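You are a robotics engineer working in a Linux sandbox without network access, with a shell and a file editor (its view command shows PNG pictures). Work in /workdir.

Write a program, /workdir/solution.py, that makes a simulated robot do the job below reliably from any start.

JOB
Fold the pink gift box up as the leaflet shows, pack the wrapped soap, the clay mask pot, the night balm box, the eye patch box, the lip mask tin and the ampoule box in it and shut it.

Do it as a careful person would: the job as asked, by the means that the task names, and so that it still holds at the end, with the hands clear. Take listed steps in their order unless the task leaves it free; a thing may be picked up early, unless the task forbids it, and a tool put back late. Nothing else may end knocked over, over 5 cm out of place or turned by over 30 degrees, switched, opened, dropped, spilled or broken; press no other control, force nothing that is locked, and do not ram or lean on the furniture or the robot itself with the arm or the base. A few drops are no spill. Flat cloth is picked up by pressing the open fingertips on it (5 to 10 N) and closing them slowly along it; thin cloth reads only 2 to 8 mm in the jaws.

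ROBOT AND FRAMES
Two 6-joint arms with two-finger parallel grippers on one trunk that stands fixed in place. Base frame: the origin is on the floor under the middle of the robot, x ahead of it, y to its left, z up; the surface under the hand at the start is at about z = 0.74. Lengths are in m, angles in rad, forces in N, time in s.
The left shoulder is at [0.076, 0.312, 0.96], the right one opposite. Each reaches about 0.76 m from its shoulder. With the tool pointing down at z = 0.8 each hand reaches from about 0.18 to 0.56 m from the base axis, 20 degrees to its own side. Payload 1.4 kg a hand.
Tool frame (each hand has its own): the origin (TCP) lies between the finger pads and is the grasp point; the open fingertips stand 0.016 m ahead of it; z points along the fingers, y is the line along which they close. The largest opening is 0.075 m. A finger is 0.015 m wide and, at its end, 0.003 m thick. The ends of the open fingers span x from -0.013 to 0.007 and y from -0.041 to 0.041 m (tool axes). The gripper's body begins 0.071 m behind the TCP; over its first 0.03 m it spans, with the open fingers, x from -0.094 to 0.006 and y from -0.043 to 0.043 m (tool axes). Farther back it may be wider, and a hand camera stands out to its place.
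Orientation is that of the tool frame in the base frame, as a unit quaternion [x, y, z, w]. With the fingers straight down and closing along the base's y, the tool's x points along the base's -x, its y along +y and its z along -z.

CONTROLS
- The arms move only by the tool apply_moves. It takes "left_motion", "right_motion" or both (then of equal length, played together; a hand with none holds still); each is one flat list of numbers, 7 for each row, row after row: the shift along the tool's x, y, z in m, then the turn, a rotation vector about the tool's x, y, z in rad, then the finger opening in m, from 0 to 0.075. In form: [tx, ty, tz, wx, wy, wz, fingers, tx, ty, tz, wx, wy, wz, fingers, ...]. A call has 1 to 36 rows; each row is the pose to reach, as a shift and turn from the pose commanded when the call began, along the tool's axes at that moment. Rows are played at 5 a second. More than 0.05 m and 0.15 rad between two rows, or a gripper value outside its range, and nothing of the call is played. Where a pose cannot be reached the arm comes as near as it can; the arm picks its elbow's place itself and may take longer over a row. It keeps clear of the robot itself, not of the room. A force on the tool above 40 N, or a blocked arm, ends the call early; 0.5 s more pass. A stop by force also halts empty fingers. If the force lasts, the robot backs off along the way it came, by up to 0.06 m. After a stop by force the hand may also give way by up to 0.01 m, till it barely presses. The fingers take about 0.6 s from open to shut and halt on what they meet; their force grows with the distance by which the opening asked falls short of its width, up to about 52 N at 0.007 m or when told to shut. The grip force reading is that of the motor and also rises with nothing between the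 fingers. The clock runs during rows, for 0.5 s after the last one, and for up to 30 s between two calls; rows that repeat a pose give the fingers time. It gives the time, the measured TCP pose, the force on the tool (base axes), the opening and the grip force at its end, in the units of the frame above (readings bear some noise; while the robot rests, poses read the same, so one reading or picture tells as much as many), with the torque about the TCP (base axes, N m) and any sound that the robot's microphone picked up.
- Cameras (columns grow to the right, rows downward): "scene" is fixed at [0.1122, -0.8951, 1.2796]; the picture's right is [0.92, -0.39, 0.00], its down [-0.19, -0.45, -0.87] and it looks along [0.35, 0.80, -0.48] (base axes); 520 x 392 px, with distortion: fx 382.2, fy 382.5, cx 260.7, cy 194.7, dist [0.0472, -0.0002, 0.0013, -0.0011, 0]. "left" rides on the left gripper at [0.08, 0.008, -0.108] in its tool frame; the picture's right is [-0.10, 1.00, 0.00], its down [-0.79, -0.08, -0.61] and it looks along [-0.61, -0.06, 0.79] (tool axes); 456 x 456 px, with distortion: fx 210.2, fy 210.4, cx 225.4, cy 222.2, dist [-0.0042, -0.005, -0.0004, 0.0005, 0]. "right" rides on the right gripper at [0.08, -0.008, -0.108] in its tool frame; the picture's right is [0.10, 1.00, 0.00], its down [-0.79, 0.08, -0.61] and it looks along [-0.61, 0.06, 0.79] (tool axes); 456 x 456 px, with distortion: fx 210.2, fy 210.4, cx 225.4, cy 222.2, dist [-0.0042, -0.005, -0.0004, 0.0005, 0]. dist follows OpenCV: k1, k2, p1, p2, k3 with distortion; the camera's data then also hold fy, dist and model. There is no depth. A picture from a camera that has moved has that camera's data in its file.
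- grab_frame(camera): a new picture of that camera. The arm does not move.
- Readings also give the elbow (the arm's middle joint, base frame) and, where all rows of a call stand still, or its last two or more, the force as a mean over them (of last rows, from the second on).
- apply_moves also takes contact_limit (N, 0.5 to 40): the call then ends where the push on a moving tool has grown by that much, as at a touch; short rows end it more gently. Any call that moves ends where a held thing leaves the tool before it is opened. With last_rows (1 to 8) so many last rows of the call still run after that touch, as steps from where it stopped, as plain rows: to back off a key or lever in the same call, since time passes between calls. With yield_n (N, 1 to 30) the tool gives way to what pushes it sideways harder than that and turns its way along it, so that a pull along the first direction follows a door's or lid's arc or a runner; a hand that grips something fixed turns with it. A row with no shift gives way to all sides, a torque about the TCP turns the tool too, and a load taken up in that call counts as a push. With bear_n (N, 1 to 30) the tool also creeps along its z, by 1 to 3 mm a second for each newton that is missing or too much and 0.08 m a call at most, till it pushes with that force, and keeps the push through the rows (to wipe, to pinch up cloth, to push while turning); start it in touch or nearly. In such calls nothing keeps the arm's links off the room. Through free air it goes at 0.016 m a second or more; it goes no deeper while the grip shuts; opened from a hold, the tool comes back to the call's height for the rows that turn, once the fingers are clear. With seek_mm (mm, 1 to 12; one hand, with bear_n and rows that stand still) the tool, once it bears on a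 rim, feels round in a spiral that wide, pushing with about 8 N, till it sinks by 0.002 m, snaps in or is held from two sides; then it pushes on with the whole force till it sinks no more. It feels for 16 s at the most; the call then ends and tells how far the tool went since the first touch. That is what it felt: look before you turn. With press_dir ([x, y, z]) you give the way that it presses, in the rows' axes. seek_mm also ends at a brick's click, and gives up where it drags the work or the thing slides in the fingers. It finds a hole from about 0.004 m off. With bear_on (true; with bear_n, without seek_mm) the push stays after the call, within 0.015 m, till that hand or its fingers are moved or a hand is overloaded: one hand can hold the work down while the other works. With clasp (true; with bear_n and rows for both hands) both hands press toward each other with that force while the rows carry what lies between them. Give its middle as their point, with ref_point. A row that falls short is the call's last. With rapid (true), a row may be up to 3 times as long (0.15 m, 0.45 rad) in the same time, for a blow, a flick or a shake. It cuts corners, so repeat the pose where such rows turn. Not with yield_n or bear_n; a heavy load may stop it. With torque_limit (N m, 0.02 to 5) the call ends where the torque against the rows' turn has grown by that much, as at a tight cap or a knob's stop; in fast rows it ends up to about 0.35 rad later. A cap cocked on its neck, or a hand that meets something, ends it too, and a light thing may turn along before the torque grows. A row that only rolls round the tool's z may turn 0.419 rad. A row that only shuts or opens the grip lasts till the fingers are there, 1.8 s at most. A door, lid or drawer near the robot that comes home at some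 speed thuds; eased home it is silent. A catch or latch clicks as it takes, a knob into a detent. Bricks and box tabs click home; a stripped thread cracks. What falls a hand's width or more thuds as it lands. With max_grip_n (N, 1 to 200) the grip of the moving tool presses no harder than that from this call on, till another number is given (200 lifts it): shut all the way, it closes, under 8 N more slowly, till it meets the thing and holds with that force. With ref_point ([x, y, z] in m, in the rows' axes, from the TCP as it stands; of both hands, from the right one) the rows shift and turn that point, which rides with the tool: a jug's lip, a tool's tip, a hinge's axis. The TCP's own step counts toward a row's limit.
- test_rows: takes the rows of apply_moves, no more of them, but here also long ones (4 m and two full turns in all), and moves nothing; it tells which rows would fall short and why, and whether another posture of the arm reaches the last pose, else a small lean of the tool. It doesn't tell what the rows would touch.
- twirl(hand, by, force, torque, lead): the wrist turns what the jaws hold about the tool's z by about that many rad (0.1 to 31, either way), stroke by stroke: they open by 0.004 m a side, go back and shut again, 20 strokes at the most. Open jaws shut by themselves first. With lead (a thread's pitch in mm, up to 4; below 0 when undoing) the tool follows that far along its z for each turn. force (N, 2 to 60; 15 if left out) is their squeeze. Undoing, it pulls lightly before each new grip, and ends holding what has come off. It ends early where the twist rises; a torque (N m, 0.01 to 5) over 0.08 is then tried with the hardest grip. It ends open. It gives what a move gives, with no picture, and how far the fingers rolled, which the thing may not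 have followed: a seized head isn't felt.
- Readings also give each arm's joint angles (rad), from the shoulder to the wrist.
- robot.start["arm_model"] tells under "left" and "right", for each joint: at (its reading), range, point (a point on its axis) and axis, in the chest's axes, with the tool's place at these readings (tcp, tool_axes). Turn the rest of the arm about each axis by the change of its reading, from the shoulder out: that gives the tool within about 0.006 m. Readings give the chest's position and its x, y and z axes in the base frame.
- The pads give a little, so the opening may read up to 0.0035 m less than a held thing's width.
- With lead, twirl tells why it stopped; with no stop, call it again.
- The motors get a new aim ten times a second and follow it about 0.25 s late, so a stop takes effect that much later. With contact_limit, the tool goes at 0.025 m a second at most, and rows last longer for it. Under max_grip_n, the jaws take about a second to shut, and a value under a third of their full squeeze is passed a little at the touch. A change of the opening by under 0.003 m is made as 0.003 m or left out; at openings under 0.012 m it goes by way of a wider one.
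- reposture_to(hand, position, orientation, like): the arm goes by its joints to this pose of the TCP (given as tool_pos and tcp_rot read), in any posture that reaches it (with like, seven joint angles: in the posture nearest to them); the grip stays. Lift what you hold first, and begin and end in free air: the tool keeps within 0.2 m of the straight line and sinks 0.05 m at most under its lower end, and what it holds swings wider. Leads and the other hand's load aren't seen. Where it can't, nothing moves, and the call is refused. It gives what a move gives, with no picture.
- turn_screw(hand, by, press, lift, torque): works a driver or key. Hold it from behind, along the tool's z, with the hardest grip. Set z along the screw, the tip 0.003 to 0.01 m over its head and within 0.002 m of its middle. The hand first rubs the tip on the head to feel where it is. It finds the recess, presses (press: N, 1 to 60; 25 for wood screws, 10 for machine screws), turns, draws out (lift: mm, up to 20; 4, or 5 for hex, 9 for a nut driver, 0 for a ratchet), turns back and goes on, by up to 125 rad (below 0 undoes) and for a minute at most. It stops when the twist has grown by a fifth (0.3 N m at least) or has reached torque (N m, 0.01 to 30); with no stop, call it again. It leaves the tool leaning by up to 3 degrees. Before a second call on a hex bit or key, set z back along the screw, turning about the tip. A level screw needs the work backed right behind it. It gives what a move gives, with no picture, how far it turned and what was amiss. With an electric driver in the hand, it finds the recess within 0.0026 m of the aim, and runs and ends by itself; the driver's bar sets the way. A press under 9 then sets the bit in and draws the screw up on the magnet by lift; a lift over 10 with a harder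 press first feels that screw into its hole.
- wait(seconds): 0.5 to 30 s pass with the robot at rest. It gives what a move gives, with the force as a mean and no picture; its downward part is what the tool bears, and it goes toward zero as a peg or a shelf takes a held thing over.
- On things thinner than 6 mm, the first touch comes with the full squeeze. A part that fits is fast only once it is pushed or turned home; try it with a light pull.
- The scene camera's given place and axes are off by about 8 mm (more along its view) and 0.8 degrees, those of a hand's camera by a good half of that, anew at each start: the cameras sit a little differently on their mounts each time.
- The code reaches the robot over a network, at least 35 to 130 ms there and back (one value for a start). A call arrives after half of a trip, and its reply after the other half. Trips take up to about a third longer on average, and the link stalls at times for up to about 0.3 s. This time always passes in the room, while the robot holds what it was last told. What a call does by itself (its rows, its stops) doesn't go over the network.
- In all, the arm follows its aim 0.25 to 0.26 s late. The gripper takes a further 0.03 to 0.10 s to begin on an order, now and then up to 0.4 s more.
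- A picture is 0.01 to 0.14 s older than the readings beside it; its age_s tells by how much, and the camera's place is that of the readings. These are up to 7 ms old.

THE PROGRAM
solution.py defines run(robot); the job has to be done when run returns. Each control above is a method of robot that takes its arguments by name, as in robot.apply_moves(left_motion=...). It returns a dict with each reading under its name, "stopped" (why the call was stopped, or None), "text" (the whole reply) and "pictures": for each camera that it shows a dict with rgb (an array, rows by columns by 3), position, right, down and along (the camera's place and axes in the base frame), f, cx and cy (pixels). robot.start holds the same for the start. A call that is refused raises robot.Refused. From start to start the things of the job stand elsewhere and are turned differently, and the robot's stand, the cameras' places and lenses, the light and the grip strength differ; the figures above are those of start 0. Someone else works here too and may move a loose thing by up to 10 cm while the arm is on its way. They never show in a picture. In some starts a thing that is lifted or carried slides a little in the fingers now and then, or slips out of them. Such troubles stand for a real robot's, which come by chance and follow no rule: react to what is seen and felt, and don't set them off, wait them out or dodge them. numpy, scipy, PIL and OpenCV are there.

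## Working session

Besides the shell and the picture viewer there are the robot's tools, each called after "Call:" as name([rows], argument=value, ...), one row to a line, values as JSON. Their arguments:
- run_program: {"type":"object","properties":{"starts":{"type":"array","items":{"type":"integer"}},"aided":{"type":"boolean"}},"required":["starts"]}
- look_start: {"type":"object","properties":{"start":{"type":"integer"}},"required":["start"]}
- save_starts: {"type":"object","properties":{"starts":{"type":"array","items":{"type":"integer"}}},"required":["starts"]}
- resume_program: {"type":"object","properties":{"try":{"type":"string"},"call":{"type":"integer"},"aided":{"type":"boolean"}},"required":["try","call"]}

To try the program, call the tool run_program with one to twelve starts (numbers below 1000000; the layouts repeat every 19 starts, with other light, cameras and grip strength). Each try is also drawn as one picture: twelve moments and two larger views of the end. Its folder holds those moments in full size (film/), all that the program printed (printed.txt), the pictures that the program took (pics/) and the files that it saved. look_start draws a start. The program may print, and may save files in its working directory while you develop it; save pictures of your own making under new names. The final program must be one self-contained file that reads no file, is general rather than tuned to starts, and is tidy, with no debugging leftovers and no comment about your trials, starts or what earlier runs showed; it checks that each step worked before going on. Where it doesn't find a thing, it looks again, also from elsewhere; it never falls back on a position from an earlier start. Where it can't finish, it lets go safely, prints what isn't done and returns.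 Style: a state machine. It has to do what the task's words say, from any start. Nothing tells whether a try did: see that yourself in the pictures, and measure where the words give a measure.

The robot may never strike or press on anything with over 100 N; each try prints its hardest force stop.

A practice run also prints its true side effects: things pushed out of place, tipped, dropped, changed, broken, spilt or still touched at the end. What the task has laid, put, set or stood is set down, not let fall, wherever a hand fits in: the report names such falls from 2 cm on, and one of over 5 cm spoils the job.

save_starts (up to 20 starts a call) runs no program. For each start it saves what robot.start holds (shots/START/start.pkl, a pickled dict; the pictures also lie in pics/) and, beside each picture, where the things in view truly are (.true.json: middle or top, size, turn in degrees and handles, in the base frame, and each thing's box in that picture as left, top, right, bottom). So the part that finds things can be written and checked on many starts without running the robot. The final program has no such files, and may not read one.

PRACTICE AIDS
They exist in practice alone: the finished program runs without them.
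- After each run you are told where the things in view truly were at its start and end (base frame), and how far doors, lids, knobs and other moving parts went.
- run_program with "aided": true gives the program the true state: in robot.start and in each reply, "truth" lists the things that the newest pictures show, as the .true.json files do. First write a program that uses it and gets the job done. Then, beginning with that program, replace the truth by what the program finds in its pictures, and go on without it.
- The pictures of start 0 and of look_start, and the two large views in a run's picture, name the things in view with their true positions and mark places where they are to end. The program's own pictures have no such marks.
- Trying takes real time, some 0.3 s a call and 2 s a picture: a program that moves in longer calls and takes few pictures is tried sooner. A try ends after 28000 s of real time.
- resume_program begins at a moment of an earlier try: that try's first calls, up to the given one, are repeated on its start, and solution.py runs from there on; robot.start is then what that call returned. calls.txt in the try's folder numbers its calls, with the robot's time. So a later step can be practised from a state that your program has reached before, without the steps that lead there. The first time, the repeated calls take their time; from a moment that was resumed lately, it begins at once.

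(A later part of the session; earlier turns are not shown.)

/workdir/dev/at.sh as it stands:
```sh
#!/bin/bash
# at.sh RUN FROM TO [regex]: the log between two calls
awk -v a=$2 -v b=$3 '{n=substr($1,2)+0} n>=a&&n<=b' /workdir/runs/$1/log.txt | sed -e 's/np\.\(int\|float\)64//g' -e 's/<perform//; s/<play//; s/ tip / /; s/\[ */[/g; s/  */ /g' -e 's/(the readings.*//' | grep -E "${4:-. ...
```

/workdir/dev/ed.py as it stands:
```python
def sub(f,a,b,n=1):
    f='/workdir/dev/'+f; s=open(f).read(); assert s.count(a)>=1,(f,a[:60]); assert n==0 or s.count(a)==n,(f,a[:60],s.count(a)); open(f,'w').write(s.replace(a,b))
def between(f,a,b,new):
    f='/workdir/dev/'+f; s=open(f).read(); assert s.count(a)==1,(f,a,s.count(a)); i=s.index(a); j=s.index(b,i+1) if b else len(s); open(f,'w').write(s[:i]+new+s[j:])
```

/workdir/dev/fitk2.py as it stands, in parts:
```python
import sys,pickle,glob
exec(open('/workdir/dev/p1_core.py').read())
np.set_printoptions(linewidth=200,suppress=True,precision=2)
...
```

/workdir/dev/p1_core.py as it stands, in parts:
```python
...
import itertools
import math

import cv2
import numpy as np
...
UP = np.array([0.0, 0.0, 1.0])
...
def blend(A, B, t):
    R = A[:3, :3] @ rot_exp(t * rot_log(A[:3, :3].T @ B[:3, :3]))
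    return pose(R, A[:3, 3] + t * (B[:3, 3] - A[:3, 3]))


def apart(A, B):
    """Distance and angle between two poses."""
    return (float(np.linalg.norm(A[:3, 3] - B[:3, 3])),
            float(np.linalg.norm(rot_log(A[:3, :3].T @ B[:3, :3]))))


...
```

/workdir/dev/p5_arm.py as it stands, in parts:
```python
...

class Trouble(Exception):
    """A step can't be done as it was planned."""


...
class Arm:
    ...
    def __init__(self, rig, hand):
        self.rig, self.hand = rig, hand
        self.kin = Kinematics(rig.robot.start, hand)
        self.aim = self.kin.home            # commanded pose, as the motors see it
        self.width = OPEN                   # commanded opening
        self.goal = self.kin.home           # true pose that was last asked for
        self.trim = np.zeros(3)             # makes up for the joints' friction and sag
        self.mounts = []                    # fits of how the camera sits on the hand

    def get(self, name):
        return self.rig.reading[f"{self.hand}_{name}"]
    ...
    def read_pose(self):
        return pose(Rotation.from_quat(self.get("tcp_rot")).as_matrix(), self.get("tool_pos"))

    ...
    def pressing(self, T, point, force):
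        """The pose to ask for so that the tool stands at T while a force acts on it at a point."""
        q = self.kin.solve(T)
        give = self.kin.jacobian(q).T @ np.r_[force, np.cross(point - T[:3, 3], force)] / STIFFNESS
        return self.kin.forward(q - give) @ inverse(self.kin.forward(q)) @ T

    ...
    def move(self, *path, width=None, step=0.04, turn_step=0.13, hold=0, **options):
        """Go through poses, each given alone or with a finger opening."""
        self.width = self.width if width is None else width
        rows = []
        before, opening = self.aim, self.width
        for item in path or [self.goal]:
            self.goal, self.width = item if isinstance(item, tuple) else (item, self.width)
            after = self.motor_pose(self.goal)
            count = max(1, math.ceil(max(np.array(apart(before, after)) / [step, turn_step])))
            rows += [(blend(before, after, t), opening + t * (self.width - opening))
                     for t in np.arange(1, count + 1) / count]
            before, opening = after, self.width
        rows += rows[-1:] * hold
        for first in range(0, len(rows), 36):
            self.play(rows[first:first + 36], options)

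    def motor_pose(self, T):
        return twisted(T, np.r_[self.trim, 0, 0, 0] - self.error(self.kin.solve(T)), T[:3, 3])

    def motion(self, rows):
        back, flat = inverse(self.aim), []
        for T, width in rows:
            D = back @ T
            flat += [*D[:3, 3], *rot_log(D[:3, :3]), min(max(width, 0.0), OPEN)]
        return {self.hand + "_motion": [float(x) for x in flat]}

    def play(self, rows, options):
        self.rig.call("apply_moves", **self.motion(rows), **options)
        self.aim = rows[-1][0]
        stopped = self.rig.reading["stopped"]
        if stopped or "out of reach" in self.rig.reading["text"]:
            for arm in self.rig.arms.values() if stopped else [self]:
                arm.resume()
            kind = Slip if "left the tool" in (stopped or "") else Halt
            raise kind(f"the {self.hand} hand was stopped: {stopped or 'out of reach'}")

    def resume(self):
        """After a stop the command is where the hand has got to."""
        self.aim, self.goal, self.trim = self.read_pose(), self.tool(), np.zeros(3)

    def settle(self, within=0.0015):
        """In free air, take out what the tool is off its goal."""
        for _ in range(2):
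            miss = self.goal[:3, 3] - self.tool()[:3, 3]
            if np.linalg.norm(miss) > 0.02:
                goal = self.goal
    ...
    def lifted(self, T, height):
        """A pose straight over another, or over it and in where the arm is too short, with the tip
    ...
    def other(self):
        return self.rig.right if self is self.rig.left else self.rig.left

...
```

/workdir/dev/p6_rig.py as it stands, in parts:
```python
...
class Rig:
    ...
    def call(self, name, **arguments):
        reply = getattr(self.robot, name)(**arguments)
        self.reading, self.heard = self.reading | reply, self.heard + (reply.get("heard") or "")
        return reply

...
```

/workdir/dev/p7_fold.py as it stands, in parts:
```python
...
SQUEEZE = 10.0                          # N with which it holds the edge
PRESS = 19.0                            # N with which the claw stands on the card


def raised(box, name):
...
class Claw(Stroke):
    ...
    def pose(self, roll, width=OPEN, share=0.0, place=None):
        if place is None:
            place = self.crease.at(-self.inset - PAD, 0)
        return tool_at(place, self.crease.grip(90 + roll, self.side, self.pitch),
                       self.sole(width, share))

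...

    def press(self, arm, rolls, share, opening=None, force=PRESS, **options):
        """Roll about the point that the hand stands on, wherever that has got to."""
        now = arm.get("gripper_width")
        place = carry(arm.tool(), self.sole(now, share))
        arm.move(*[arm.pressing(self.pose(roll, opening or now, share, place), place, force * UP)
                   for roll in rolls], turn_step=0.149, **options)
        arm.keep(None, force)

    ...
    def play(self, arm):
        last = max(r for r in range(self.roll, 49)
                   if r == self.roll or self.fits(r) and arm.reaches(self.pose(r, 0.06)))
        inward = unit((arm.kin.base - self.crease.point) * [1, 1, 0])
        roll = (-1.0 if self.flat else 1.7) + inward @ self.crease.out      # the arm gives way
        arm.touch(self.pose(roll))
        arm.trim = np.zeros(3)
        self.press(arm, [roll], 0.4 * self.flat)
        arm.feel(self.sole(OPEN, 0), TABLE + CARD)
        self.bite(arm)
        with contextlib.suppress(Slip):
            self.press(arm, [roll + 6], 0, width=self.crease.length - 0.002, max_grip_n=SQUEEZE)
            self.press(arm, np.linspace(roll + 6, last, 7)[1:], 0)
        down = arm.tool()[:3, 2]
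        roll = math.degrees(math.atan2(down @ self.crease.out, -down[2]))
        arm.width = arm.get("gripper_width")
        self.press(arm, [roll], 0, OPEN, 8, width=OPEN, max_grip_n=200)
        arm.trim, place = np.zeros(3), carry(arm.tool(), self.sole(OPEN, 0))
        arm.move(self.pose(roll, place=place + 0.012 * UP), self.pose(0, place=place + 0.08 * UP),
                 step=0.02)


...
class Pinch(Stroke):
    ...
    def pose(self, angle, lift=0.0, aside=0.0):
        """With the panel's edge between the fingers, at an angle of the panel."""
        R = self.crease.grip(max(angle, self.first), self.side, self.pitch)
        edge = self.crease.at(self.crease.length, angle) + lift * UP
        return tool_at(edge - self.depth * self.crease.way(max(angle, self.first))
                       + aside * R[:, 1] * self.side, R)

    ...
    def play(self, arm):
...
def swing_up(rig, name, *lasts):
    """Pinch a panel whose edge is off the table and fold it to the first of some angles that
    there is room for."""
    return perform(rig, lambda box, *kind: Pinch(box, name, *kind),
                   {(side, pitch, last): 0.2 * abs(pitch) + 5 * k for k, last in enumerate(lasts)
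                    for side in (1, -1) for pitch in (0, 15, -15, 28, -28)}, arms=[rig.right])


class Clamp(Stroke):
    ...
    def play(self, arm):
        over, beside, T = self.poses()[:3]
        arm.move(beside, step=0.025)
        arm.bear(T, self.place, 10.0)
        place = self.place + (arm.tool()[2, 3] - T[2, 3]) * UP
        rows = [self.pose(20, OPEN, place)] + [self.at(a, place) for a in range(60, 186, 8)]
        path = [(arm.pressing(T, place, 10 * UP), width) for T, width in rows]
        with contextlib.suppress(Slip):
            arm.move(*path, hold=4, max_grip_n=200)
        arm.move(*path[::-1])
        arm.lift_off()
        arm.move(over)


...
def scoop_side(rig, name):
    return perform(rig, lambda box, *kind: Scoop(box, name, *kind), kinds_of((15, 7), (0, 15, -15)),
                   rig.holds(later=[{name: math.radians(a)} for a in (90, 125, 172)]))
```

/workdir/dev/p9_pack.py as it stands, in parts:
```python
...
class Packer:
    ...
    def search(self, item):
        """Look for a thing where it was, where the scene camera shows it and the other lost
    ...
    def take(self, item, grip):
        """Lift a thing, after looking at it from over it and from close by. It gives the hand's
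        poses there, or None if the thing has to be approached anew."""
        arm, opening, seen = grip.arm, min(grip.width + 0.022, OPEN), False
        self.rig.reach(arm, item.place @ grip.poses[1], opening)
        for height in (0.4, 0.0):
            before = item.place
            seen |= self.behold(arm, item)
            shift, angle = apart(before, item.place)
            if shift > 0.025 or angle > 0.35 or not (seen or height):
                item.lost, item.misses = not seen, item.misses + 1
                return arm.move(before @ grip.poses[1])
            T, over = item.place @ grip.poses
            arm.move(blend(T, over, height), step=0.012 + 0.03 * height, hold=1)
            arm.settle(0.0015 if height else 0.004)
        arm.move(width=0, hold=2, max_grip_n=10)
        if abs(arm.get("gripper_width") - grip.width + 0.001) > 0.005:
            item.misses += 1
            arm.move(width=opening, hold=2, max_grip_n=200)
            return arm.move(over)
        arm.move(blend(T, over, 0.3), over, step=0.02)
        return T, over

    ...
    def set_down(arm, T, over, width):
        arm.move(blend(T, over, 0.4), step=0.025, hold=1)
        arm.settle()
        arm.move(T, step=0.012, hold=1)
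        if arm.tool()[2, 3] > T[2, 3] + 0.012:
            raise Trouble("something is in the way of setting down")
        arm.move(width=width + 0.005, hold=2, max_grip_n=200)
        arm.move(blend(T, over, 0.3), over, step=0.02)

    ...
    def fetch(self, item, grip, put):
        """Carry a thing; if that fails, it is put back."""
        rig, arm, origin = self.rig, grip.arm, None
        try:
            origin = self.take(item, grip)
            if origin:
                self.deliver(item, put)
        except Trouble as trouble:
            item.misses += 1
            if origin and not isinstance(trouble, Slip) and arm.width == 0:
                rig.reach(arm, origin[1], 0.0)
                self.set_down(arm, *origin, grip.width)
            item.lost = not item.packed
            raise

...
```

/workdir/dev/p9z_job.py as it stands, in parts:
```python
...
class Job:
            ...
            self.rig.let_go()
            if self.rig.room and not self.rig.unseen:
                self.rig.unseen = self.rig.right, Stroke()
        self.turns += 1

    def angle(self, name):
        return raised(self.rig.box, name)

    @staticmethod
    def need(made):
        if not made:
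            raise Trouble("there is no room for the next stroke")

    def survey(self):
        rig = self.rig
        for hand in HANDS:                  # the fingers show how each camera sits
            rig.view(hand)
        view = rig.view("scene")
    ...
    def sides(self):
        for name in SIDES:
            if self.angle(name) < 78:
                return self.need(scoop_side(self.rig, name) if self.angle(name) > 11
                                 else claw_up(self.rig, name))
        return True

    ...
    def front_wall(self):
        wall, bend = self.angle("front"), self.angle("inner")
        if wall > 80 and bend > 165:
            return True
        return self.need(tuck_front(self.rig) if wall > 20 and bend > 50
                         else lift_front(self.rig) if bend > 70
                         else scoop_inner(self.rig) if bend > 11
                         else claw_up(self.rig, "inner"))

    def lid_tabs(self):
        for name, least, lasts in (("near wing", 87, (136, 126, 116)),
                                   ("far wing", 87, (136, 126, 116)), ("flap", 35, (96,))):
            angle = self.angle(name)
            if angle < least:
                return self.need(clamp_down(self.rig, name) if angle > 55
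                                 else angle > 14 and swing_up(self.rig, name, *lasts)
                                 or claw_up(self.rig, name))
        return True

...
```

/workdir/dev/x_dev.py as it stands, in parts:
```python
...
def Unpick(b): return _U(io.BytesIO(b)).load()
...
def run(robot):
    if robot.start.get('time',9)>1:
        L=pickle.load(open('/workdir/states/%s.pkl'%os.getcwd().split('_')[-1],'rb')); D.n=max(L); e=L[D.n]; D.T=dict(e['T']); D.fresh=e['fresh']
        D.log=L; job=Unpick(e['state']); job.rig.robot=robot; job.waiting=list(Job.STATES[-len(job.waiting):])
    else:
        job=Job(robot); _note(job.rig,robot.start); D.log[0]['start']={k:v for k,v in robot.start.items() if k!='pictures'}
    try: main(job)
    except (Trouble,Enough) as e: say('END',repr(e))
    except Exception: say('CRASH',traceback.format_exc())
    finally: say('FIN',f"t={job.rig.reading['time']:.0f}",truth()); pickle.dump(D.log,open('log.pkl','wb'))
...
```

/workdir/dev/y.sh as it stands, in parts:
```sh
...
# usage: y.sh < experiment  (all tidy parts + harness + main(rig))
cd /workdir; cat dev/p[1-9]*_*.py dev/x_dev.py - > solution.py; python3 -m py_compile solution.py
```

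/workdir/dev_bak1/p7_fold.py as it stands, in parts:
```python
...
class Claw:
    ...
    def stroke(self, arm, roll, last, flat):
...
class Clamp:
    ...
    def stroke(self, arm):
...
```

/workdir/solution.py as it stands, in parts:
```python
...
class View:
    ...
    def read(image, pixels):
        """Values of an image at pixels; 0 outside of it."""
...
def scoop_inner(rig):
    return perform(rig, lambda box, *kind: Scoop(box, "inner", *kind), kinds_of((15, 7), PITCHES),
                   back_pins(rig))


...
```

```bash
cd /workdir; dev/seq.sh 076; grep -h ' CL ' runs/076_start0/log.txt | cut -d' ' -f3-
```

```text
076_start0 Cla:nw=6 Cla:nw=15 Cla:near=10 Cla:near=15 Cla:inne=0 Cla:inne=1
076_start3 Cla:nw=0*2 Cla:near=9 Cla:near=11 Cla:inne=0 Cla:inne=18
076_start5 Cla:nw=0*2 Cla:near=11 Cla:near=16 Cla:inne=0 Cla:inne=8
076_start6 > Cla:nw=10 Cla:nw=19 > Cla:near=5 Cla:near=10 Cla:inne=0*2
076_start7 > Cla:nw=3 Cla:nw=23 > Cla:near=12 > Cla:near=19 Cla:inne=0 Cla:inne=17
down roll 0.1 in -20.9,-0.8 out 60.0,-0.8 w 74.9 g 0 F -0,-3,21 nw=0.1
bite roll -0.4 in -19.7,-1.0 out 52.3,-1.6 w 66.0 g 10 F 2,-1,20 nw=0.1
6 roll 5.1 in -19.6,-1.4 out 51.9,5.0 w 65.8 g 10 F 1,-2,22 nw=8.5
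11 roll 10.5 in -19.7,-1.2 out 50.4,11.8 w 65.3 g 6 F 0,-2,21 nw=16.6
16 roll 15.8 in -16.6,-0.9 out 44.2,16.3 w 57.2 g 0 F -4,-2,20 nw=5.7
down roll -0.3 in -19.3,-1.7 out 61.3,-2.1 w 74.6 g 0 F 2,-1,25 nw=5.7
bite roll -0.4 in -18.5,-1.0 out 53.8,-1.5 w 66.3 g 10 F 1,1,22 nw=6.8
6 roll 5.2 in -18.7,-1.4 out 52.8,5.1 w 65.8 g 7 F 2,-2,22 nw=15.6
12 roll 11.7 in -15.3,-1.5 out 52.2,12.4 w 62.9 g 10 F -1,-2,21 nw=24.8
18 roll 17.7 in -12.3,-0.7 out 48.0,18.4 w 57.2 g 7 F -3,-1,19 nw=31.3
23 roll 23.7 in 0.1,0.3 out 44.6,19.8 w 42.6 g 0 F -2,-1,11 nw=14.8
down roll 0.2 in -13.3,-1.1 out 67.1,-0.9 w 74.4 g 0 F 2,-2,24 near=0.0
bite roll -0.4 in -10.7,-1.1 out 61.3,-1.5 w 66.0 g 9 F 1,-1,22 near=0.0
6 roll 5.5 in -10.0,-1.7 out 61.5,5.3 w 65.8 g 9 F 1,1,24 near=7.5
13 roll 11.7 in -11.2,-1.2 out 58.6,13.3 w 65.3 g 6 F -0,1,21 near=16.0
19 roll 18.8 in -9.9,-0.9 out 55.1,21.2 w 62.7 g 8 F -0,3,20 near=24.6
26 roll 24.8 in -6.2,-0.4 out 44.9,23.3 w 50.4 g 0 F -2,3,15 near=9.9
down roll 3.4 in -9.4,-2.5 out 71.1,2.4 w 74.6 g 0 F 2,-1,25 near=9.9
bite roll 2.6 in -8.4,-1.6 out 64.3,1.8 w 66.8 g 11 F -1,1,18 near=9.9
9 roll 7.8 in -9.3,-1.8 out 62.3,8.1 w 66.3 g 9 F -0,3,23 near=17.1
15 roll 14.4 in -9.1,-1.0 out 57.9,16.3 w 63.2 g 8 F 0,3,22 near=25.7
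21 roll 20.9 in -6.9,-0.5 out 54.2,23.0 w 59.5 g 6 F 1,3,18 near=33.1
27 roll 27.5 in 3.7,0.2 out 52.3,25.7 w 48.9 g 0 F -3,2,14 near=14.8
down roll -1.4 in -17.7,-0.2 out 63.2,-1.9 w 74.9 g 0 F 0,1,19 inner=-0.0 top=0.0
bite roll -1.3 in -11.0,-1.0 out 53.2,-2.5 w 58.2 g 11 F 2,2,21 inner=-0.2 top=0.7
4 roll 3.6 in -11.5,-1.8 out 52.3,2.2 w 58.0 g 11 F 3,4,23 inner=3.0 top=3.0
12 roll 10.8 in -12.3,-2.2 out 50.5,9.8 w 58.0 g 9 F 1,3,24 inner=7.4 top=6.7
19 roll 18.1 in -11.0,-1.8 out 41.3,15.4 w 49.1 g 0 F 2,4,22 inner=-0.3 top=0.9
down roll -1.4 in -16.9,-0.6 out 64.0,-2.3 w 74.9 g 0 F 0,4,20 inner=-0.3 top=0.9
bite roll -1.5 in -10.2,-0.8 out 53.9,-2.4 w 58.2 g 9 F 3,4,21 inner=0.0 top=0.7
4 roll 3.5 in -11.0,-1.4 out 53.1,2.5 w 58.2 g 8 F 3,3,22 inner=3.0 top=3.0
12 roll 10.6 in -10.3,-2.0 out 43.6,8.2 w 48.9 g 0 F 1,3,23 inner=0.6 top=1.6
```

```bash
cd /workdir; f(){ W=140 dev/at.sh $1 $2 $3 | sed -e 's/near=[0-9]* far=[0-9]*//; s/near [0-9].*//; s/[nf][fb]e[= ][0-9/?]* *//g' | grep -v -E 'GLANCE|PRINT|let_go|back_out|withdraw'; }; grep -h STOP runs/074*/log.txt | cut -c1-130; f 074_start0 74 77; echo; f 074_start1 511 515; echo; f 074_start2 406 409; echo; f 074_start6 460 463; echo; f 074_start1 748 751; echo;  f 074_start4 581 585
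```

```text
#79 STOP stopped in row 6 (right hand): the force on the tool passed its limit at 40 N (the readings are from after the
#517 STOP stopped in row 2 (left hand): the held thing left the tool; the commanded pose is now the measured one
#598 STOP stopped in row 2 (right hand): the force on the tool passed its limit at 40 N (the readings are from after the
#754 STOP stopped in row 3 (right hand): the held thing left the tool; the commanded pose is now the measured one
#412 STOP stopped in row 3 (left hand): the held thing left the tool; the commanded pose is now the measured one
#588 STOP stopped in row 7 (right hand): the force on the tool passed its limit at 48 N (the readings are from after the
#466 STOP stopped in row 1 (left hand): the held thing left the tool; the commanded pose is now the measured one
#527 STOP stopped in row 2 (left hand): the held thing left the tool; the commanded pose is now the measured one
#74 press r [510 -246 -2] err [11 -17 19] w 74.6 g 0 F [-1 2 22] [392 -246 0 y3 t0] 
#75 bite r [511 -246 -2] err [12 -17 19] w 64.0 g 4 F [-2 0 22] [397 -246 0 y3 t0] 
#76 bite r [511 -246 -2] err [12 -17 19] w 61.4 g 8 F [2 0 20] [398 -246 0 y3 t0] 
#77 bite r [511 -246 -3] err [12 -17 18] w 58.5 g 11 F [4 2 21] [397 -246 0 y3 t0] 

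#511 fold l [422 -75 55] err [0 1 5] w 38.6 g 1 F [-4 6 2] [430 -132 0 y19 t0] front=90 top=21 inner=85 
#512 settle<fold l [422 -75 52] err [0 1 2] w 38.6 g 0 F [-3 6 3] [430 -132 0 y19 t0] front=90 top=21 inner=85 
#513 fold l [424 -75 46] err [2 1 4] w 35.6 g 1 F [-4 7 4] [430 -132 0 y19 t0] front=90 top=21 inner=85 
#514 fold l [424 -74 41] err [2 1 4] w 30.2 g 1 F [-5 8 3] [430 -132 0 y19 t0] front=90 top=22 inner=94 
#515 fold l [423 -72 38] err [3 1 6] w 24.6 g 1 F [-4 7 4] [430 -132 0 y19 t0] front=90 top=25 inner=106 

#406 play l [411 -19 66] err [-1 6 -8] w 75.0 g 0 F [4 1 -1] [416 -82 0 y-6 t0] near=80 front=74 top=6 inner=61 
#407 fold l [414 -13 62] err [0 2 0] w 46.0 g 0 F [0 0 2] [416 -82 0 y-6 t0] near=80 front=83 top=6 inner=62 
#408 fold l [415 -18 53] err [2 -1 2] w 38.7 g 0 F [-4 3 3] [416 -82 0 y-6 t0] near=81 front=87 top=7 inner=73 
#409 settle<fold l [414 -16 52] err [1 0 1] w 38.7 g 0 F [0 1 3] [416 -82 0 y-6 t0] near=81 front=85 top=7 inner=78 fbe

#460 fold l [405 -103 49] err [0 -2 6] w 35.8 g 0 F [-4 7 7] [393 -160 0 y-13 t0]  front=91 top=4 inner=84 
#461 fold l [405 -103 47] err [-1 -3 9] w 32.2 g 6 F [-3 9 12] [393 -160 0 y-13 t0]  front=91 top=3 inner=92 nbe
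#462 fold l [405 -101 45] err [-1 -3 12] w 28.8 g 16 F [2 5 20] [393 -160 0 y-13 t0]  front=91 inner=103 
#463 fold l [405 -97 36] err [-1 -2 7] w 20.4 g 12 F [3 4 14] [393 -160 0 y-13 t0]  front=90 top=15 inner=121 nb

#748 travel<fly r [491 -316 83] err [-3 0 -2] w 44.0 g 0 F [-8 0 0] [317 -151 0 y19 t0] far=89 flap=1 nw=94 fw=32 
#750 STROKE Pinch ['far wing'] (1, 0, 136)
#751 play r [492 -316 33] err [-5 -1 -1] w 44.0 g 0 F [-2 1 1] [317 -151 0 y19 t0] far=89 flap=1 nw=94 fw=32 

#581 play r [432 -416 19] err [-5 3 1] w 75.0 g 0 F [0 2 1] [406 -188 0 y-16 t0]  flap=1 nw=95 fw=70 
#582 touch<bear r [421 -413 16] err [-2 3 -2] w 75.0 g 0 F [4 -1 -3] [406 -188 0 y-16 t0]  flap=1 nw=95 fw=70 
#583 settle<touch r [423 -415 17] err [0 1 -1] w 75.0 g 0 F [0 0 -3] [406 -188 0 y-16 t0]  flap=1 nw=95 fw=70 
#584 touch<bear r [424 -415 11] err [0 1 3] w 75.0 g 0 F [-1 0 2] [406 -188 0 y-16 t0]  flap=1 nw=95 fw=70 
#585 bear r [421 -409 6] err [1 -2 2] w 75.0 g 0 F [0 0 2] [406 -188 0 y-16 t0]  flap=1 nw=95 fw=70 
```

```bash
cd /workdir; f(){ W=140 dev/at.sh $1 $2 $3 | sed -e 's/near=[0-9]* far=[0-9]*//; s/near [0-9].*//; s/[nf][fb]e[= ][0-9/?]* *//g' | grep -v -E 'GLANCE|PRINT|let_go|back_out|withdraw|STOP'; }; f 074_start0 78 79; echo; f 074_start1 516 517; echo; f 074_start2 410 412; echo; f 074_start6 464 466; f 074_start6 523 527; echo; f 074_start1 753 754; echo;  f 074_start4 586 588; echo; f 074_start1 595 599
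```

```text
#78 press r [509 -244 -1] err [10 -15 20] w 58.5 g 10 F [2 0 26] [397 -246 0 y3 t0] far=6
#79 press r [502 -244 23] err [43 -8 46] w 52.3 g 0 F [-1 0 1] [397 -246 0 y3 t0] 

#516 fold l [422 -68 33] err [3 2 5] w 16.7 g 2 F [-4 8 4] [430 -132 0 y19 t0] front=90 top=29 inner=124 
#517 fold l [422 -65 32] err [3 2 7] w 10.0 g 8 F [-3 6 0] [430 -132 0 y19 t0] front=90 top=39 inner=129 

#410 fold l [414 -20 46] err [0 -3 3] w 36.0 g 0 F [-5 3 5] [416 -82 0 y-6 t0] near=82 front=91 top=8 inner=85 
#411 fold l [414 -18 42] err [0 -3 5] w 31.2 g 1 F [-4 5 6] [416 -82 0 y-6 t0] near=83 front=91 top=10 inner=98 
#412 fold l [414 -16 39] err [0 -3 7] w 25.7 g 2 F [0 0 3] [416 -82 0 y-6 t0] near=85 front=90 top=15 inner=109 

#464 fold l [406 -95 34] err [-1 -4 8] w 17.0 g 14 F [-4 7 12] [393 -160 0 y-13 t0]  front=90 top=24 inner=122 n
#465 fold l [407 -91 32] err [-1 -6 7] w 10.6 g 10 F [1 0 13] [393 -160 0 y-13 t0]  front=90 top=41 inner=125 nb
#466 fold l [409 -91 32] err [4 10 -19] w 9.6 g 6 F [-7 8 0] [394 -160 0 y-13 t0]  front=90 top=41 inner=128 nbe
#523 settle<fold l [400 -87 50] err [0 1 -1] w 38.9 g 0 F [2 0 1] [397 -149 0 y-2 t0] front=85 top=22 inner=81 
#524 fold l [401 -88 44] err [1 -1 0] w 36.0 g 0 F [-4 4 2] [397 -149 0 y-2 t0] front=86 top=22 inner=84 
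#525 fold l [401 -87 39] err [1 -1 1] w 30.2 g 1 F [-5 5 2] [397 -149 0 y-2 t0] front=88 top=24 inner=97 
#526 fold l [401 -86 35] err [1 -2 2] w 24.7 g 1 F [-4 6 4] [397 -149 0 y-2 t0] front=90 top=27 inner=108 
#527 fold l [402 -83 33] err [2 -2 5] w 17.8 g 3 F [0 2 2] [397 -149 0 y-2 t0] front=90 top=34 inner=116 

#753 play r [493 -317 7] err [-1 -1 0] w 44.0 g 0 F [-2 0 2] [317 -151 0 y19 t0] far=89 flap=1 nw=94 fw=32 
#754 play r [489 -321 15] err [-13 -7 9] w 12.4 g 11 F [2 2 4] [317 -151 0 y19 t0] far=89 flap=1 nw=94 fw=44 

#586 bear r [421 -409 5] err [1 -2 1] w 75.0 g 0 F [-3 2 6] [406 -188 0 y-16 t0]  flap=1 nw=95 fw=70 
#587 bear r [420 -409 4] err [0 -2 1] w 74.8 g 0 F [2 1 11] [406 -188 0 y-16 t0]  flap=1 nw=95 fw=70 
#588 play r [414 -409 15] err [20 -9 22] w 60.5 g 0 F [-4 3 12] [409 -190 0 y-16 t0]  flap=1 nw=95 fw=101 

#595 touch<bear r [436 -50 55] err [-1 -1 2] w 20.0 g 0 F [-2 -2 2] [409 -144 0 y19 t0]  front=90 top=61 inner=112 
#596 touch<bear r [436 -50 55] err [-1 -1 4] w 20.0 g 0 F [-1 -1 5] [409 -144 0 y19 t0]  front=90 top=60 inner=113 
#597 bear<latch r [433 -56 45] err [2 22 20] w 19.7 g 0 F [2 2 28] [409 -144 0 y19 t0]  front=90 top=74 inner=102 
#598 latch l [347 -90 42] err [13 -1 18] w 12.2 g 0 F [1 -4 4] [409 -144 0 y19 t0]  front=90 top=74 inner=102 nb
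#599 latch l [348 -92 43] err [1 -1 0] w 6.2 g 32 F [-1 1 5] [410 -144 1 y20 t1]  front=90 top=73 inner=107 
```

```bash
cd /workdir; cat > /tmp/ed1.py <<'EOF'
exec(open('/workdir/dev/ed.py').read())
f='p5_arm.py'
sub(f,"""        self.mounts = []                    # fits of how the camera sits on the hand
""","""        self.mounts = []                    # fits of how the camera sits on the hand
        self.laden = False                  # whether it carries one of the goods
""")
between(f,"        rows = []\n        before, opening = self.aim","    def motor_pose",'''        stops = [(self.aim, self.width)]
        for item in path or [self.goal]:
            self.goal, self.width = item if isinstance(item, tuple) else (item, self.width)
            stops.append((self.motor_pose(self.goal), self.width))
        rows = rows_through(stops, step, turn_step) + stops[-1:] * hold
        while rows:
            rows = self.play(rows[:36], options) + rows[36:]

''')
between(f,"    def play(self, rows, options):","    def resume(self):",'''    def play(self, rows, options):
        """It gives the rows that are still to be played. The robot also stops where a panel gives
        way under the fingers, and that is no reason to give up."""
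        self.rig.call("apply_moves", **self.motion(rows), **options)
        self.aim, other = rows[-1][0], self.other
        stopped = self.rig.reading["stopped"] or ""
        if "left the tool" in stopped and not self.laden and self.rig.patience():
            self.aim, other.aim = self.read_pose(), other.read_pose()
            other.move()
            rest = rows[int(re.search(r"\\d+", stopped)[0]) - 1:] or rows[-1:]
            return rows_through([(self.aim, rest[0][1]), rest[0]], 0.02, 0.13) + rest[1:]
        if stopped or "out of reach" in self.rig.reading["text"]:
            for arm in (self, other) if stopped else [self]:
                arm.resume()
            kind = Slip if "left the tool" in stopped else Halt
            raise kind(f"the {self.hand} hand was stopped: {stopped or 'out of reach'}")
        return []

''')
sub(f," and self.rig.patience()","")
sub(f,'''class Trouble(Exception):''','''def rows_through(stops, step, turn_step):
    """Poses with finger openings, in short steps from the first of some stops through the rest."""
    rows = []
    for (before, opening), (after, width) in itertools.pairwise(stops):
        count = max(1, math.ceil(max(np.array(apart(before, after)) / [step, turn_step])))
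        rows += [(blend(before, after, t), opening + t * (width - opening))
                 for t in np.arange(1, count + 1) / count]
    return rows


class Trouble(Exception):''')
sub('p1_core.py',"import math\n","import math\nimport re\n")
f='p7_fold.py'
sub(f,"""        with contextlib.suppress(Slip):
            self.press(arm, [roll + 6], 0, width=self.crease.length - 0.002, max_grip_n=SQUEEZE)
            self.press(arm, np.linspace(roll + 6, last, 7)[1:], 0)
""","""        self.press(arm, [roll + 6], 0, width=self.crease.length - 0.002, max_grip_n=SQUEEZE)
        self.press(arm, np.linspace(roll + 6, last, 7)[1:], 0, pull=PULL)
""")
sub(f,"""        with contextlib.suppress(Slip):
            arm.move(*path, hold=4, max_grip_n=200)
""","""        arm.move(*path, hold=4, max_grip_n=200)
""")
sub(f,"opening=None, force=PRESS, **options):","opening=None, force=PRESS, pull=0.0, **options):")
sub(f,"""        arm.move(*[arm.pressing(self.pose(roll, opening or now, share, place), place, force * UP)
                   for roll in rolls], turn_step=0.149, **options)""","""        arm.move(*[arm.pressing(self.pose(roll, opening or now, share, place), place,
                                force * UP + pull * min(roll / 25, 1) * (self.crease.out + 0.5 * UP))
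                   for roll in rolls], turn_step=0.149, **options)""")
sub(f,"""PRESS = 19.0                            # N with which the claw stands on the card
""","""PRESS = 19.0                            # N with which the claw stands on the card
PULL = 5.0                              # N with which it draws the edge towards the crease
""")
f='p9z_job.py'
sub(f,"""    @staticmethod
    def need(made):""","""    def lifted(self, name, least, stroke):
        \"\"\"Whether a panel's edge is high enough for a stroke, which needs more once it has failed.\"\"\"
        return self.angle(name) > least + 3 * min(self.rig.tries[stroke.__name__, name], 3)

    @staticmethod
    def need(made):""")
sub(f,"scoop_side(self.rig, name) if self.angle(name) > 11","scoop_side(self.rig, name) if self.lifted(name, 11, Scoop)")
sub(f,"scoop_inner(self.rig) if bend > 11",'scoop_inner(self.rig) if self.lifted("inner", 11, Scoop)')
sub(f,"else angle > 14 and swing_up(self.rig, name, *lasts)","else self.lifted(name, 17, Pinch) and swing_up(self.rig, name, *lasts)")
f='p9_pack.py'
sub(f,"""        arm.move(blend(T, over, 0.3), over, step=0.02)
        return T, over""","""        arm.laden = True
        arm.move(blend(T, over, 0.3), over, step=0.02)
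        return T, over""")
sub(f,"""        arm.move(width=width + 0.005, hold=2, max_grip_n=200)
""","""        arm.laden = False
        arm.move(width=width + 0.005, hold=2, max_grip_n=200)
""")
sub(f,"if origin and not isinstance(trouble, Slip) and arm.width == 0:","if origin and arm.laden and not isinstance(trouble, Slip):")
sub('p6_rig.py',"""            arm.resume()
            with contextlib.suppress(Halt):
                arm.move(width=min""","""            arm.resume()
            arm.laden = False
            with contextlib.suppress(Halt):
                arm.move(width=min""")
sub('x_dev.py',"job=Unpick(e['state']); job.rig.robot=robot;","job=Unpick(e['state']); job.rig.robot=robot; job.rig.left.laden=job.rig.right.laden=False;")
EOF
python3 /tmp/ed1.py; head -22 dev/p1_core.py; cat > /tmp/e.py <<'EOF'
MAXT=2100
MAXFAIL=4
EOF
dev/y.sh < /tmp/e.py; python3 -m pyflakes solution.py 2>/dev/null | head; python3 /tmp/dry.py "range(0,2)" | cut -c1-200
```

```text
import collections
import contextlib
import copy
import itertools
import math
import re

import cv2
import numpy as np
from scipy.linalg import block_diag
from scipy.spatial.distance import cdist
from scipy.spatial.transform import Rotation

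HANDS = ("left", "right")
UP = np.array([0.0, 0.0, 1.0])
OPEN = 0.075
TIP = np.array([0.0, 0.0, 0.016])       # end of the shut fingers, tool frame


# ---------------------------------------------------------------- geometry

def unit(v):
0 42,-21,4 Cl0 Scr1/43 >39,-21,4 Cl0 Scr3/30 | For4/47 For4/25 For1/42 Sqr0/35 For1/37 Sqr0/33 | Cl7 Scl1/35 >39,-12,-10 Lil4/35 >41,-12,-1 Tul3/32 | Cl0 >35,-25,27 Pi3 Cl1 >35,-21,13 Cl0 >29,-21,4 Pi
1 41,-15,0 >47,-15,0 Cl3 Scr1/43 >38,-19,14 Cl0 Scr4/33 | >44,-19,14 For3/30 >44,-24,28 For3/33 For1/65 Sqr0/63 >41,-24,0 For1/46 Sqr0/36 | Cl7 Scl3/36 >38,-15,-13 Lil5/38 >42,-15,5 Tul3/35 | Cl1 Pi5 
```

Call:
run_program(starts=[0,1,2,3,5,6,8,9,10,11,12,13], aided=true)

```text
start 0: the program ran to its end; ended at 1595 s after 992 calls; force stops 1, the hardest at 44 N; side effects: none; picture: runs/077_start0/film.png
truly, at the start (base frame, m): pink gift box middle [0.423, -0.202, 0.741], turned -176.0 degrees; wrapped soap middle [0.517, 0.177, 0.755], turned -103.0 degrees; pink gift box inside top [0.423, -0.203, 0.742], turned -176.0 degrees; clay mask pot middle [0.505, 0.088, 0.755], turned -86.0 degrees; night balm box middle [0.585, 0.077, 0.755], turned -104.0 degrees; eye patch box middle [0.438, 0.188, 0.754], turned -94.0 degrees; lip mask tin middle [0.426, 0.099, 0.753], turned -107.0 degrees; ampoule box middle [0.597, 0.166, 0.753], turned -95.0 degrees; pink gift box right front ear middle [0.294, -0.11, 0.741], turned to -0.0 degrees (shut 90.0, open 0.0); pink gift box inner wall middle [0.411, -0.045, 0.741], turned to -0.0 degrees (shut 90.0, open 0.0); pink gift box wall top middle [0.414, -0.073, 0.741], turned to -0.0 degrees (shut 90.0, open 0.0); pink gift box front wall middle [0.416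, -0.101, 0.741], turned to -0.0 degrees (shut 90.0, open 0.0); pink gift box right side middle [0.301, -0.211, 0.741], turned to 0.0 degrees (shut 90.0, open 0.0); pink gift box right back ear middle [0.309, -0.31, 0.741], turned to 0.0 degrees (shut 90.0, open 0.0); pink gift box left front ear middle [0.537, -0.092, 0.741], turned to -0.0 degrees (shut 90.0, open 0.0); pink gift box back wall middle [0.43, -0.302, 0.741], turned to -0.0 degrees (shut 90.0, open 0.0)
truly, at the end (base frame, m): pink gift box middle [0.4, -0.119, 0.741], turned -179.0 degrees; clay mask pot middle [0.349, -0.101, 0.753], turned -10.0 degrees; night balm box middle [0.451, -0.088, 0.753], turned 0.0 degrees; lip mask tin middle [0.397, -0.083, 0.751], turned 104.0 degrees; pink gift box back wall middle [0.401, -0.195, 0.767], turned to 87.8 degrees (shut 90.0, open 0.0); pink gift box right lid wing middle [0.307, -0.123, 0.77], turned to 90.2 degrees (shut 90.0, open 0.0); pink gift box right side middle [0.304, -0.12, 0.767], turned to 90.4 degrees (shut 90.0, open 0.0); pink gift box lid middle [0.4, -0.125, 0.79], turned to 94.6 degrees (shut 90.0, open 0.0); pink gift box wall top middle [0.399, -0.046, 0.793], turned to 87.4 degrees (shut 90.0, open 0.0); pink gift box left side middle [0.495, -0.118, 0.767], turned to 91.4 degrees (shut 90.0, open 0.0); pink gift box lid flap middle [0.399, -0.053, 0.765], turned to 85.2 degrees (shut 90.0, open 0.0); pink gift box inner wall middle [0.399, -0.049, 0.768], turned to 91.8 degrees (shut 90.0, open 0.0); pink gift box front wall middle [0.399, -0.044, 0.767], turned to 89.5 degrees (shut 90.0, open 0.0); goods tray middle [0.511, 0.133, 0.747], turned -98.0 degrees
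truly, parts that move: pink gift box right front ear turns from 90 (shut) to 0 (open) degrees: -0 at the start, -36.5 to 144.3 on the way, 89.6 at the end; pink gift box inner wall turns from 90 (shut) to 0 (open) degrees: -0 at the start, -0 to 156.5 on the way, 91.8 at the end; pink gift box wall top turns from 90 (shut) to 0 (open) degrees: -0 at the start, -2 to 89.1 on the way, 87.4 at the end; pink gift box front wall turns from 90 (shut) to 0 (open) degrees: -0 at the start, -1.3 to 90.6 on the way, 89.5 at the end; pink gift box right side turns from 90 (shut) to 0 (open) degrees: 0 at the start, 0 to 156 on the way, 90.4 at the end; pink gift box right back ear turns from 90 (shut) to 0 (open) degrees: 0 at the start, -36.9 to 172 on the way, 89.5 at the end; pink gift box left front ear turns from 90 (shut) to 0 (open) degrees: -0 at the start, -29.2 to 145.4 on the way, 89.6 at the end; pink gift box back wall turns from 90 (shut) to 0 (open) degrees: -0 at the start, -0.9 to 90.5 on the way, 87.8 at the end

start 1: the program ran to its end; ended at 1681 s after 1083 calls; force stops 0; side effects: none; picture: runs/077_start1/film.png
truly, at the start (base frame, m): pink gift box middle [0.417, -0.141, 0.741], turned -180.0 degrees; wrapped soap middle [0.556, 0.212, 0.755], turned -93.0 degrees; pink gift box inside top [0.417, -0.143, 0.742], turned -180.0 degrees; clay mask pot middle [0.559, 0.123, 0.755], turned -76.0 degrees; night balm box middle [0.639, 0.125, 0.755], turned -94.0 degrees; eye patch box middle [0.476, 0.209, 0.754], turned -84.0 degrees; lip mask tin middle [0.479, 0.12, 0.753], turned -97.0 degrees; ampoule box middle [0.636, 0.215, 0.753], turned -85.0 degrees; pink gift box right front ear middle [0.294, -0.041, 0.741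], turned to -0.0 degrees (shut 90.0, open 0.0); pink gift box right side middle [0.295, -0.142, 0.741], turned to -0.0 degrees (shut 90.0, open 0.0); pink gift box front wall middle [0.416, -0.041, 0.741], turned to -0.0 degrees (shut 90.0, open 0.0); pink gift box wall top middle [0.416, -0.012, 0.741], turned to -0.0 degrees (shut 90.0, open 0.0); pink gift box inner wall middle [0.416, 0.016, 0.741], turned to -0.0 degrees (shut 90.0, open 0.0); pink gift box right back ear middle [0.296, -0.242, 0.741], turned to 0.0 degrees (shut 90.0, open 0.0); goods tray middle [0.558, 0.167, 0.747], turned -88.0 degrees; pink gift box back wall middle [0.418, -0.242, 0.741], turned to -0.0 degrees (shut 90.0, open 0.0)
truly, at the end (base frame, m): pink gift box middle [0.345, -0.027, 0.741], turned -164.0 degrees; pink gift box right back ear middle [0.3, -0.114, 0.767], turned to 91.5 degrees (shut 90.0, open 0.0); pink gift box back wall middle [0.366, -0.099, 0.767], turned to 88.0 degrees (shut 90.0, open 0.0); pink gift box right lid wing middle [0.258, -0.055, 0.77], turned to 91.8 degrees (shut 90.0, open 0.0); pink gift box right side middle [0.253, -0.054, 0.767], turned to 89.6 degrees (shut 90.0, open 0.0); pink gift box wall top middle [0.325, 0.043, 0.793], turned to 86.5 degrees (shut 90.0, open 0.0); pink gift box lid middle [0.347, -0.032, 0.79], turned to 94.5 degrees (shut 90.0, open 0.0); pink gift box front wall middle [0.324, 0.045, 0.767], turned to 89.5 degrees (shut 90.0, open 0.0); pink gift box inner wall middle [0.326, 0.04, 0.768], turned to 92.7 degrees (shut 90.0, open 0.0); pink gift box lid flap middle [0.327, 0.037, 0.765], turned to 85.4 degrees (shut 90.0, open 0.0); goods tray middle [0.558, 0.167, 0.747], turned -88.0 degrees
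truly, parts that move: pink gift box right front ear turns from 90 (shut) to 0 (open) degrees: -0 at the start, -50.9 to 142.8 on the way, 89.6 at the end; pink gift box right side turns from 90 (shut) to 0 (open) degrees: -0 at the start, -0 to 159.8 on the way, 89.6 at the end; pink gift box front wall turns from 90 (shut) to 0 (open) degrees: -0 at the start, -1.3 to 90.7 on the way, 89.5 at the end; pink gift box wall top turns from 90 (shut) to 0 (open) degrees: -0 at the start, -2 to 88.3 on the way, 86.5 at the end; pink gift box inner wall turns from 90 (shut) to 0 (open) degrees: -0 at the start, -0.5 to 156.5 on the way, 92.7 at the end; pink gift box right back ear turns from 90 (shut) to 0 (open) degrees: 0 at the start, -51.3 to 172 on the way, 91.5 at the end; pink gift box back wall turns from 90 (shut) to 0 (open) degrees: -0 at the start, -1.5 to 90.6 on the way, 88 at the end; pink gift box left side turns from 90 (shut) to 0 (open) degrees: 0 at the start, 0 to 153.4 on the way, 90.1 at the end

start 2: the program ran to its end; ended at 1426 s after 912 calls; force stops 0; side effects: none; picture: runs/077_start2/film.png
truly, at the start (base frame, m): pink gift box middle [0.385, -0.135, 0.741], turned 151.0 degrees; wrapped soap middle [0.51, 0.266, 0.755], turned -89.0 degrees; pink gift box inside top [0.384, -0.136, 0.742], turned 151.0 degrees; clay mask pot middle [0.519, 0.176, 0.755], turned -72.0 degrees; night balm box middle [0.598, 0.184, 0.755], turned -90.0 degrees; eye patch box middle [0.43, 0.258, 0.754], turned -80.0 degrees; lip mask tin middle [0.439, 0.168, 0.753], turned -93.0 degrees; ampoule box middle [0.59, 0.274, 0.753], turned -81.0 degrees; pink gift box right side middle [0.278, -0.076, 0.741], turned to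 0.0 degrees (shut 90.0, open 0.0); pink gift box right front ear middle [0.327, 0.013, 0.741], turned to -0.0 degrees (shut 90.0, open 0.0); pink gift box right back ear middle [0.23, -0.164, 0.741], turned to 0.0 degrees (shut 90.0, open 0.0); pink gift box front wall middle [0.433, -0.047, 0.741], turned to -0.0 degrees (shut 90.0, open 0.0); pink gift box wall top middle [0.447, -0.022, 0.741], turned to -0.0 degrees (shut 90.0, open 0.0); pink gift box back wall middle [0.336, -0.223, 0.741], turned to -0.0 degrees (shut 90.0, open 0.0); pink gift box inner wall middle [0.46, 0.003, 0.741], turned to -0.0 degrees (shut 90.0, open 0.0); pink gift box right lid wing middle [0.189, -0.257, 0.741], turned to 0.0 degrees (shut 90.0, open 0.0)
truly, at the end (base frame, m): pink gift box middle [0.405, 0.01, 0.741], turned 163.0 degrees; goods tray middle [0.515, 0.221, 0.747], turned -84.0 degrees; pink gift box wall top middle [0.426, 0.08, 0.793], turned to 87.3 degrees (shut 90.0, open 0.0); pink gift box front wall middle [0.426, 0.082, 0.767], turned to 89.5 degrees (shut 90.0, open 0.0); pink gift box inner wall middle [0.425, 0.077, 0.768], turned to 91.9 degrees (shut 90.0, open 0.0); pink gift box right side middle [0.314, 0.038, 0.767], turned to 91.5 degrees (shut 90.0, open 0.0); pink gift box right lid wing middle [0.317, 0.036, 0.77], turned to 94.8 degrees (shut 90.0, open 0.0); pink gift box lid flap middle [0.424, 0.075, 0.765], turned to 87.2 degrees (shut 90.0, open 0.0); pink gift box back wall middle [0.383, -0.061, 0.767], turned to 89.6 degrees (shut 90.0, open 0.0); pink gift box lid middle [0.404, 0.007, 0.79], turned to 92.9 degrees (shut 90.0, open 0.0)
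truly, parts that move: pink gift box right side turns from 90 (shut) to 0 (open) degrees: 0 at the start, 0 to 154.3 on the way, 91.5 at the end; pink gift box right front ear turns from 90 (shut) to 0 (open) degrees: -0 at the start, -30.2 to 143 on the way, 89.6 at the end; pink gift box right back ear turns from 90 (shut) to 0 (open) degrees: 0 at the start, -30.5 to 172 on the way, 90 at the end; pink gift box front wall turns from 90 (shut) to 0 (open) degrees: -0 at the start, -1.2 to 90.6 on the way, 89.5 at the end; pink gift box wall top turns from 90 (shut) to 0 (open) degrees: -0 at the start, -1.9 to 89 on the way, 87.3 at the end; pink gift box back wall turns from 90 (shut) to 0 (open) degrees: -0 at the start, -1.8 to 90.5 on the way, 89.6 at the end; pink gift box inner wall turns from 90 (shut) to 0 (open) degrees: -0 at the start, -0.1 to 156.4 on the way, 91.9 at the end; pink gift box right lid wing turns from 90 (shut) to 0 (open) degrees: 0 at the start, 0 to 172 on the way, 94.8 at the end

start 3: the program ran to its end; ended at 2100 s after 1370 calls; force stops 3, the hardest at 40 N; side effects: gift tray was pushed out of place; picture: runs/077_start3/film.png
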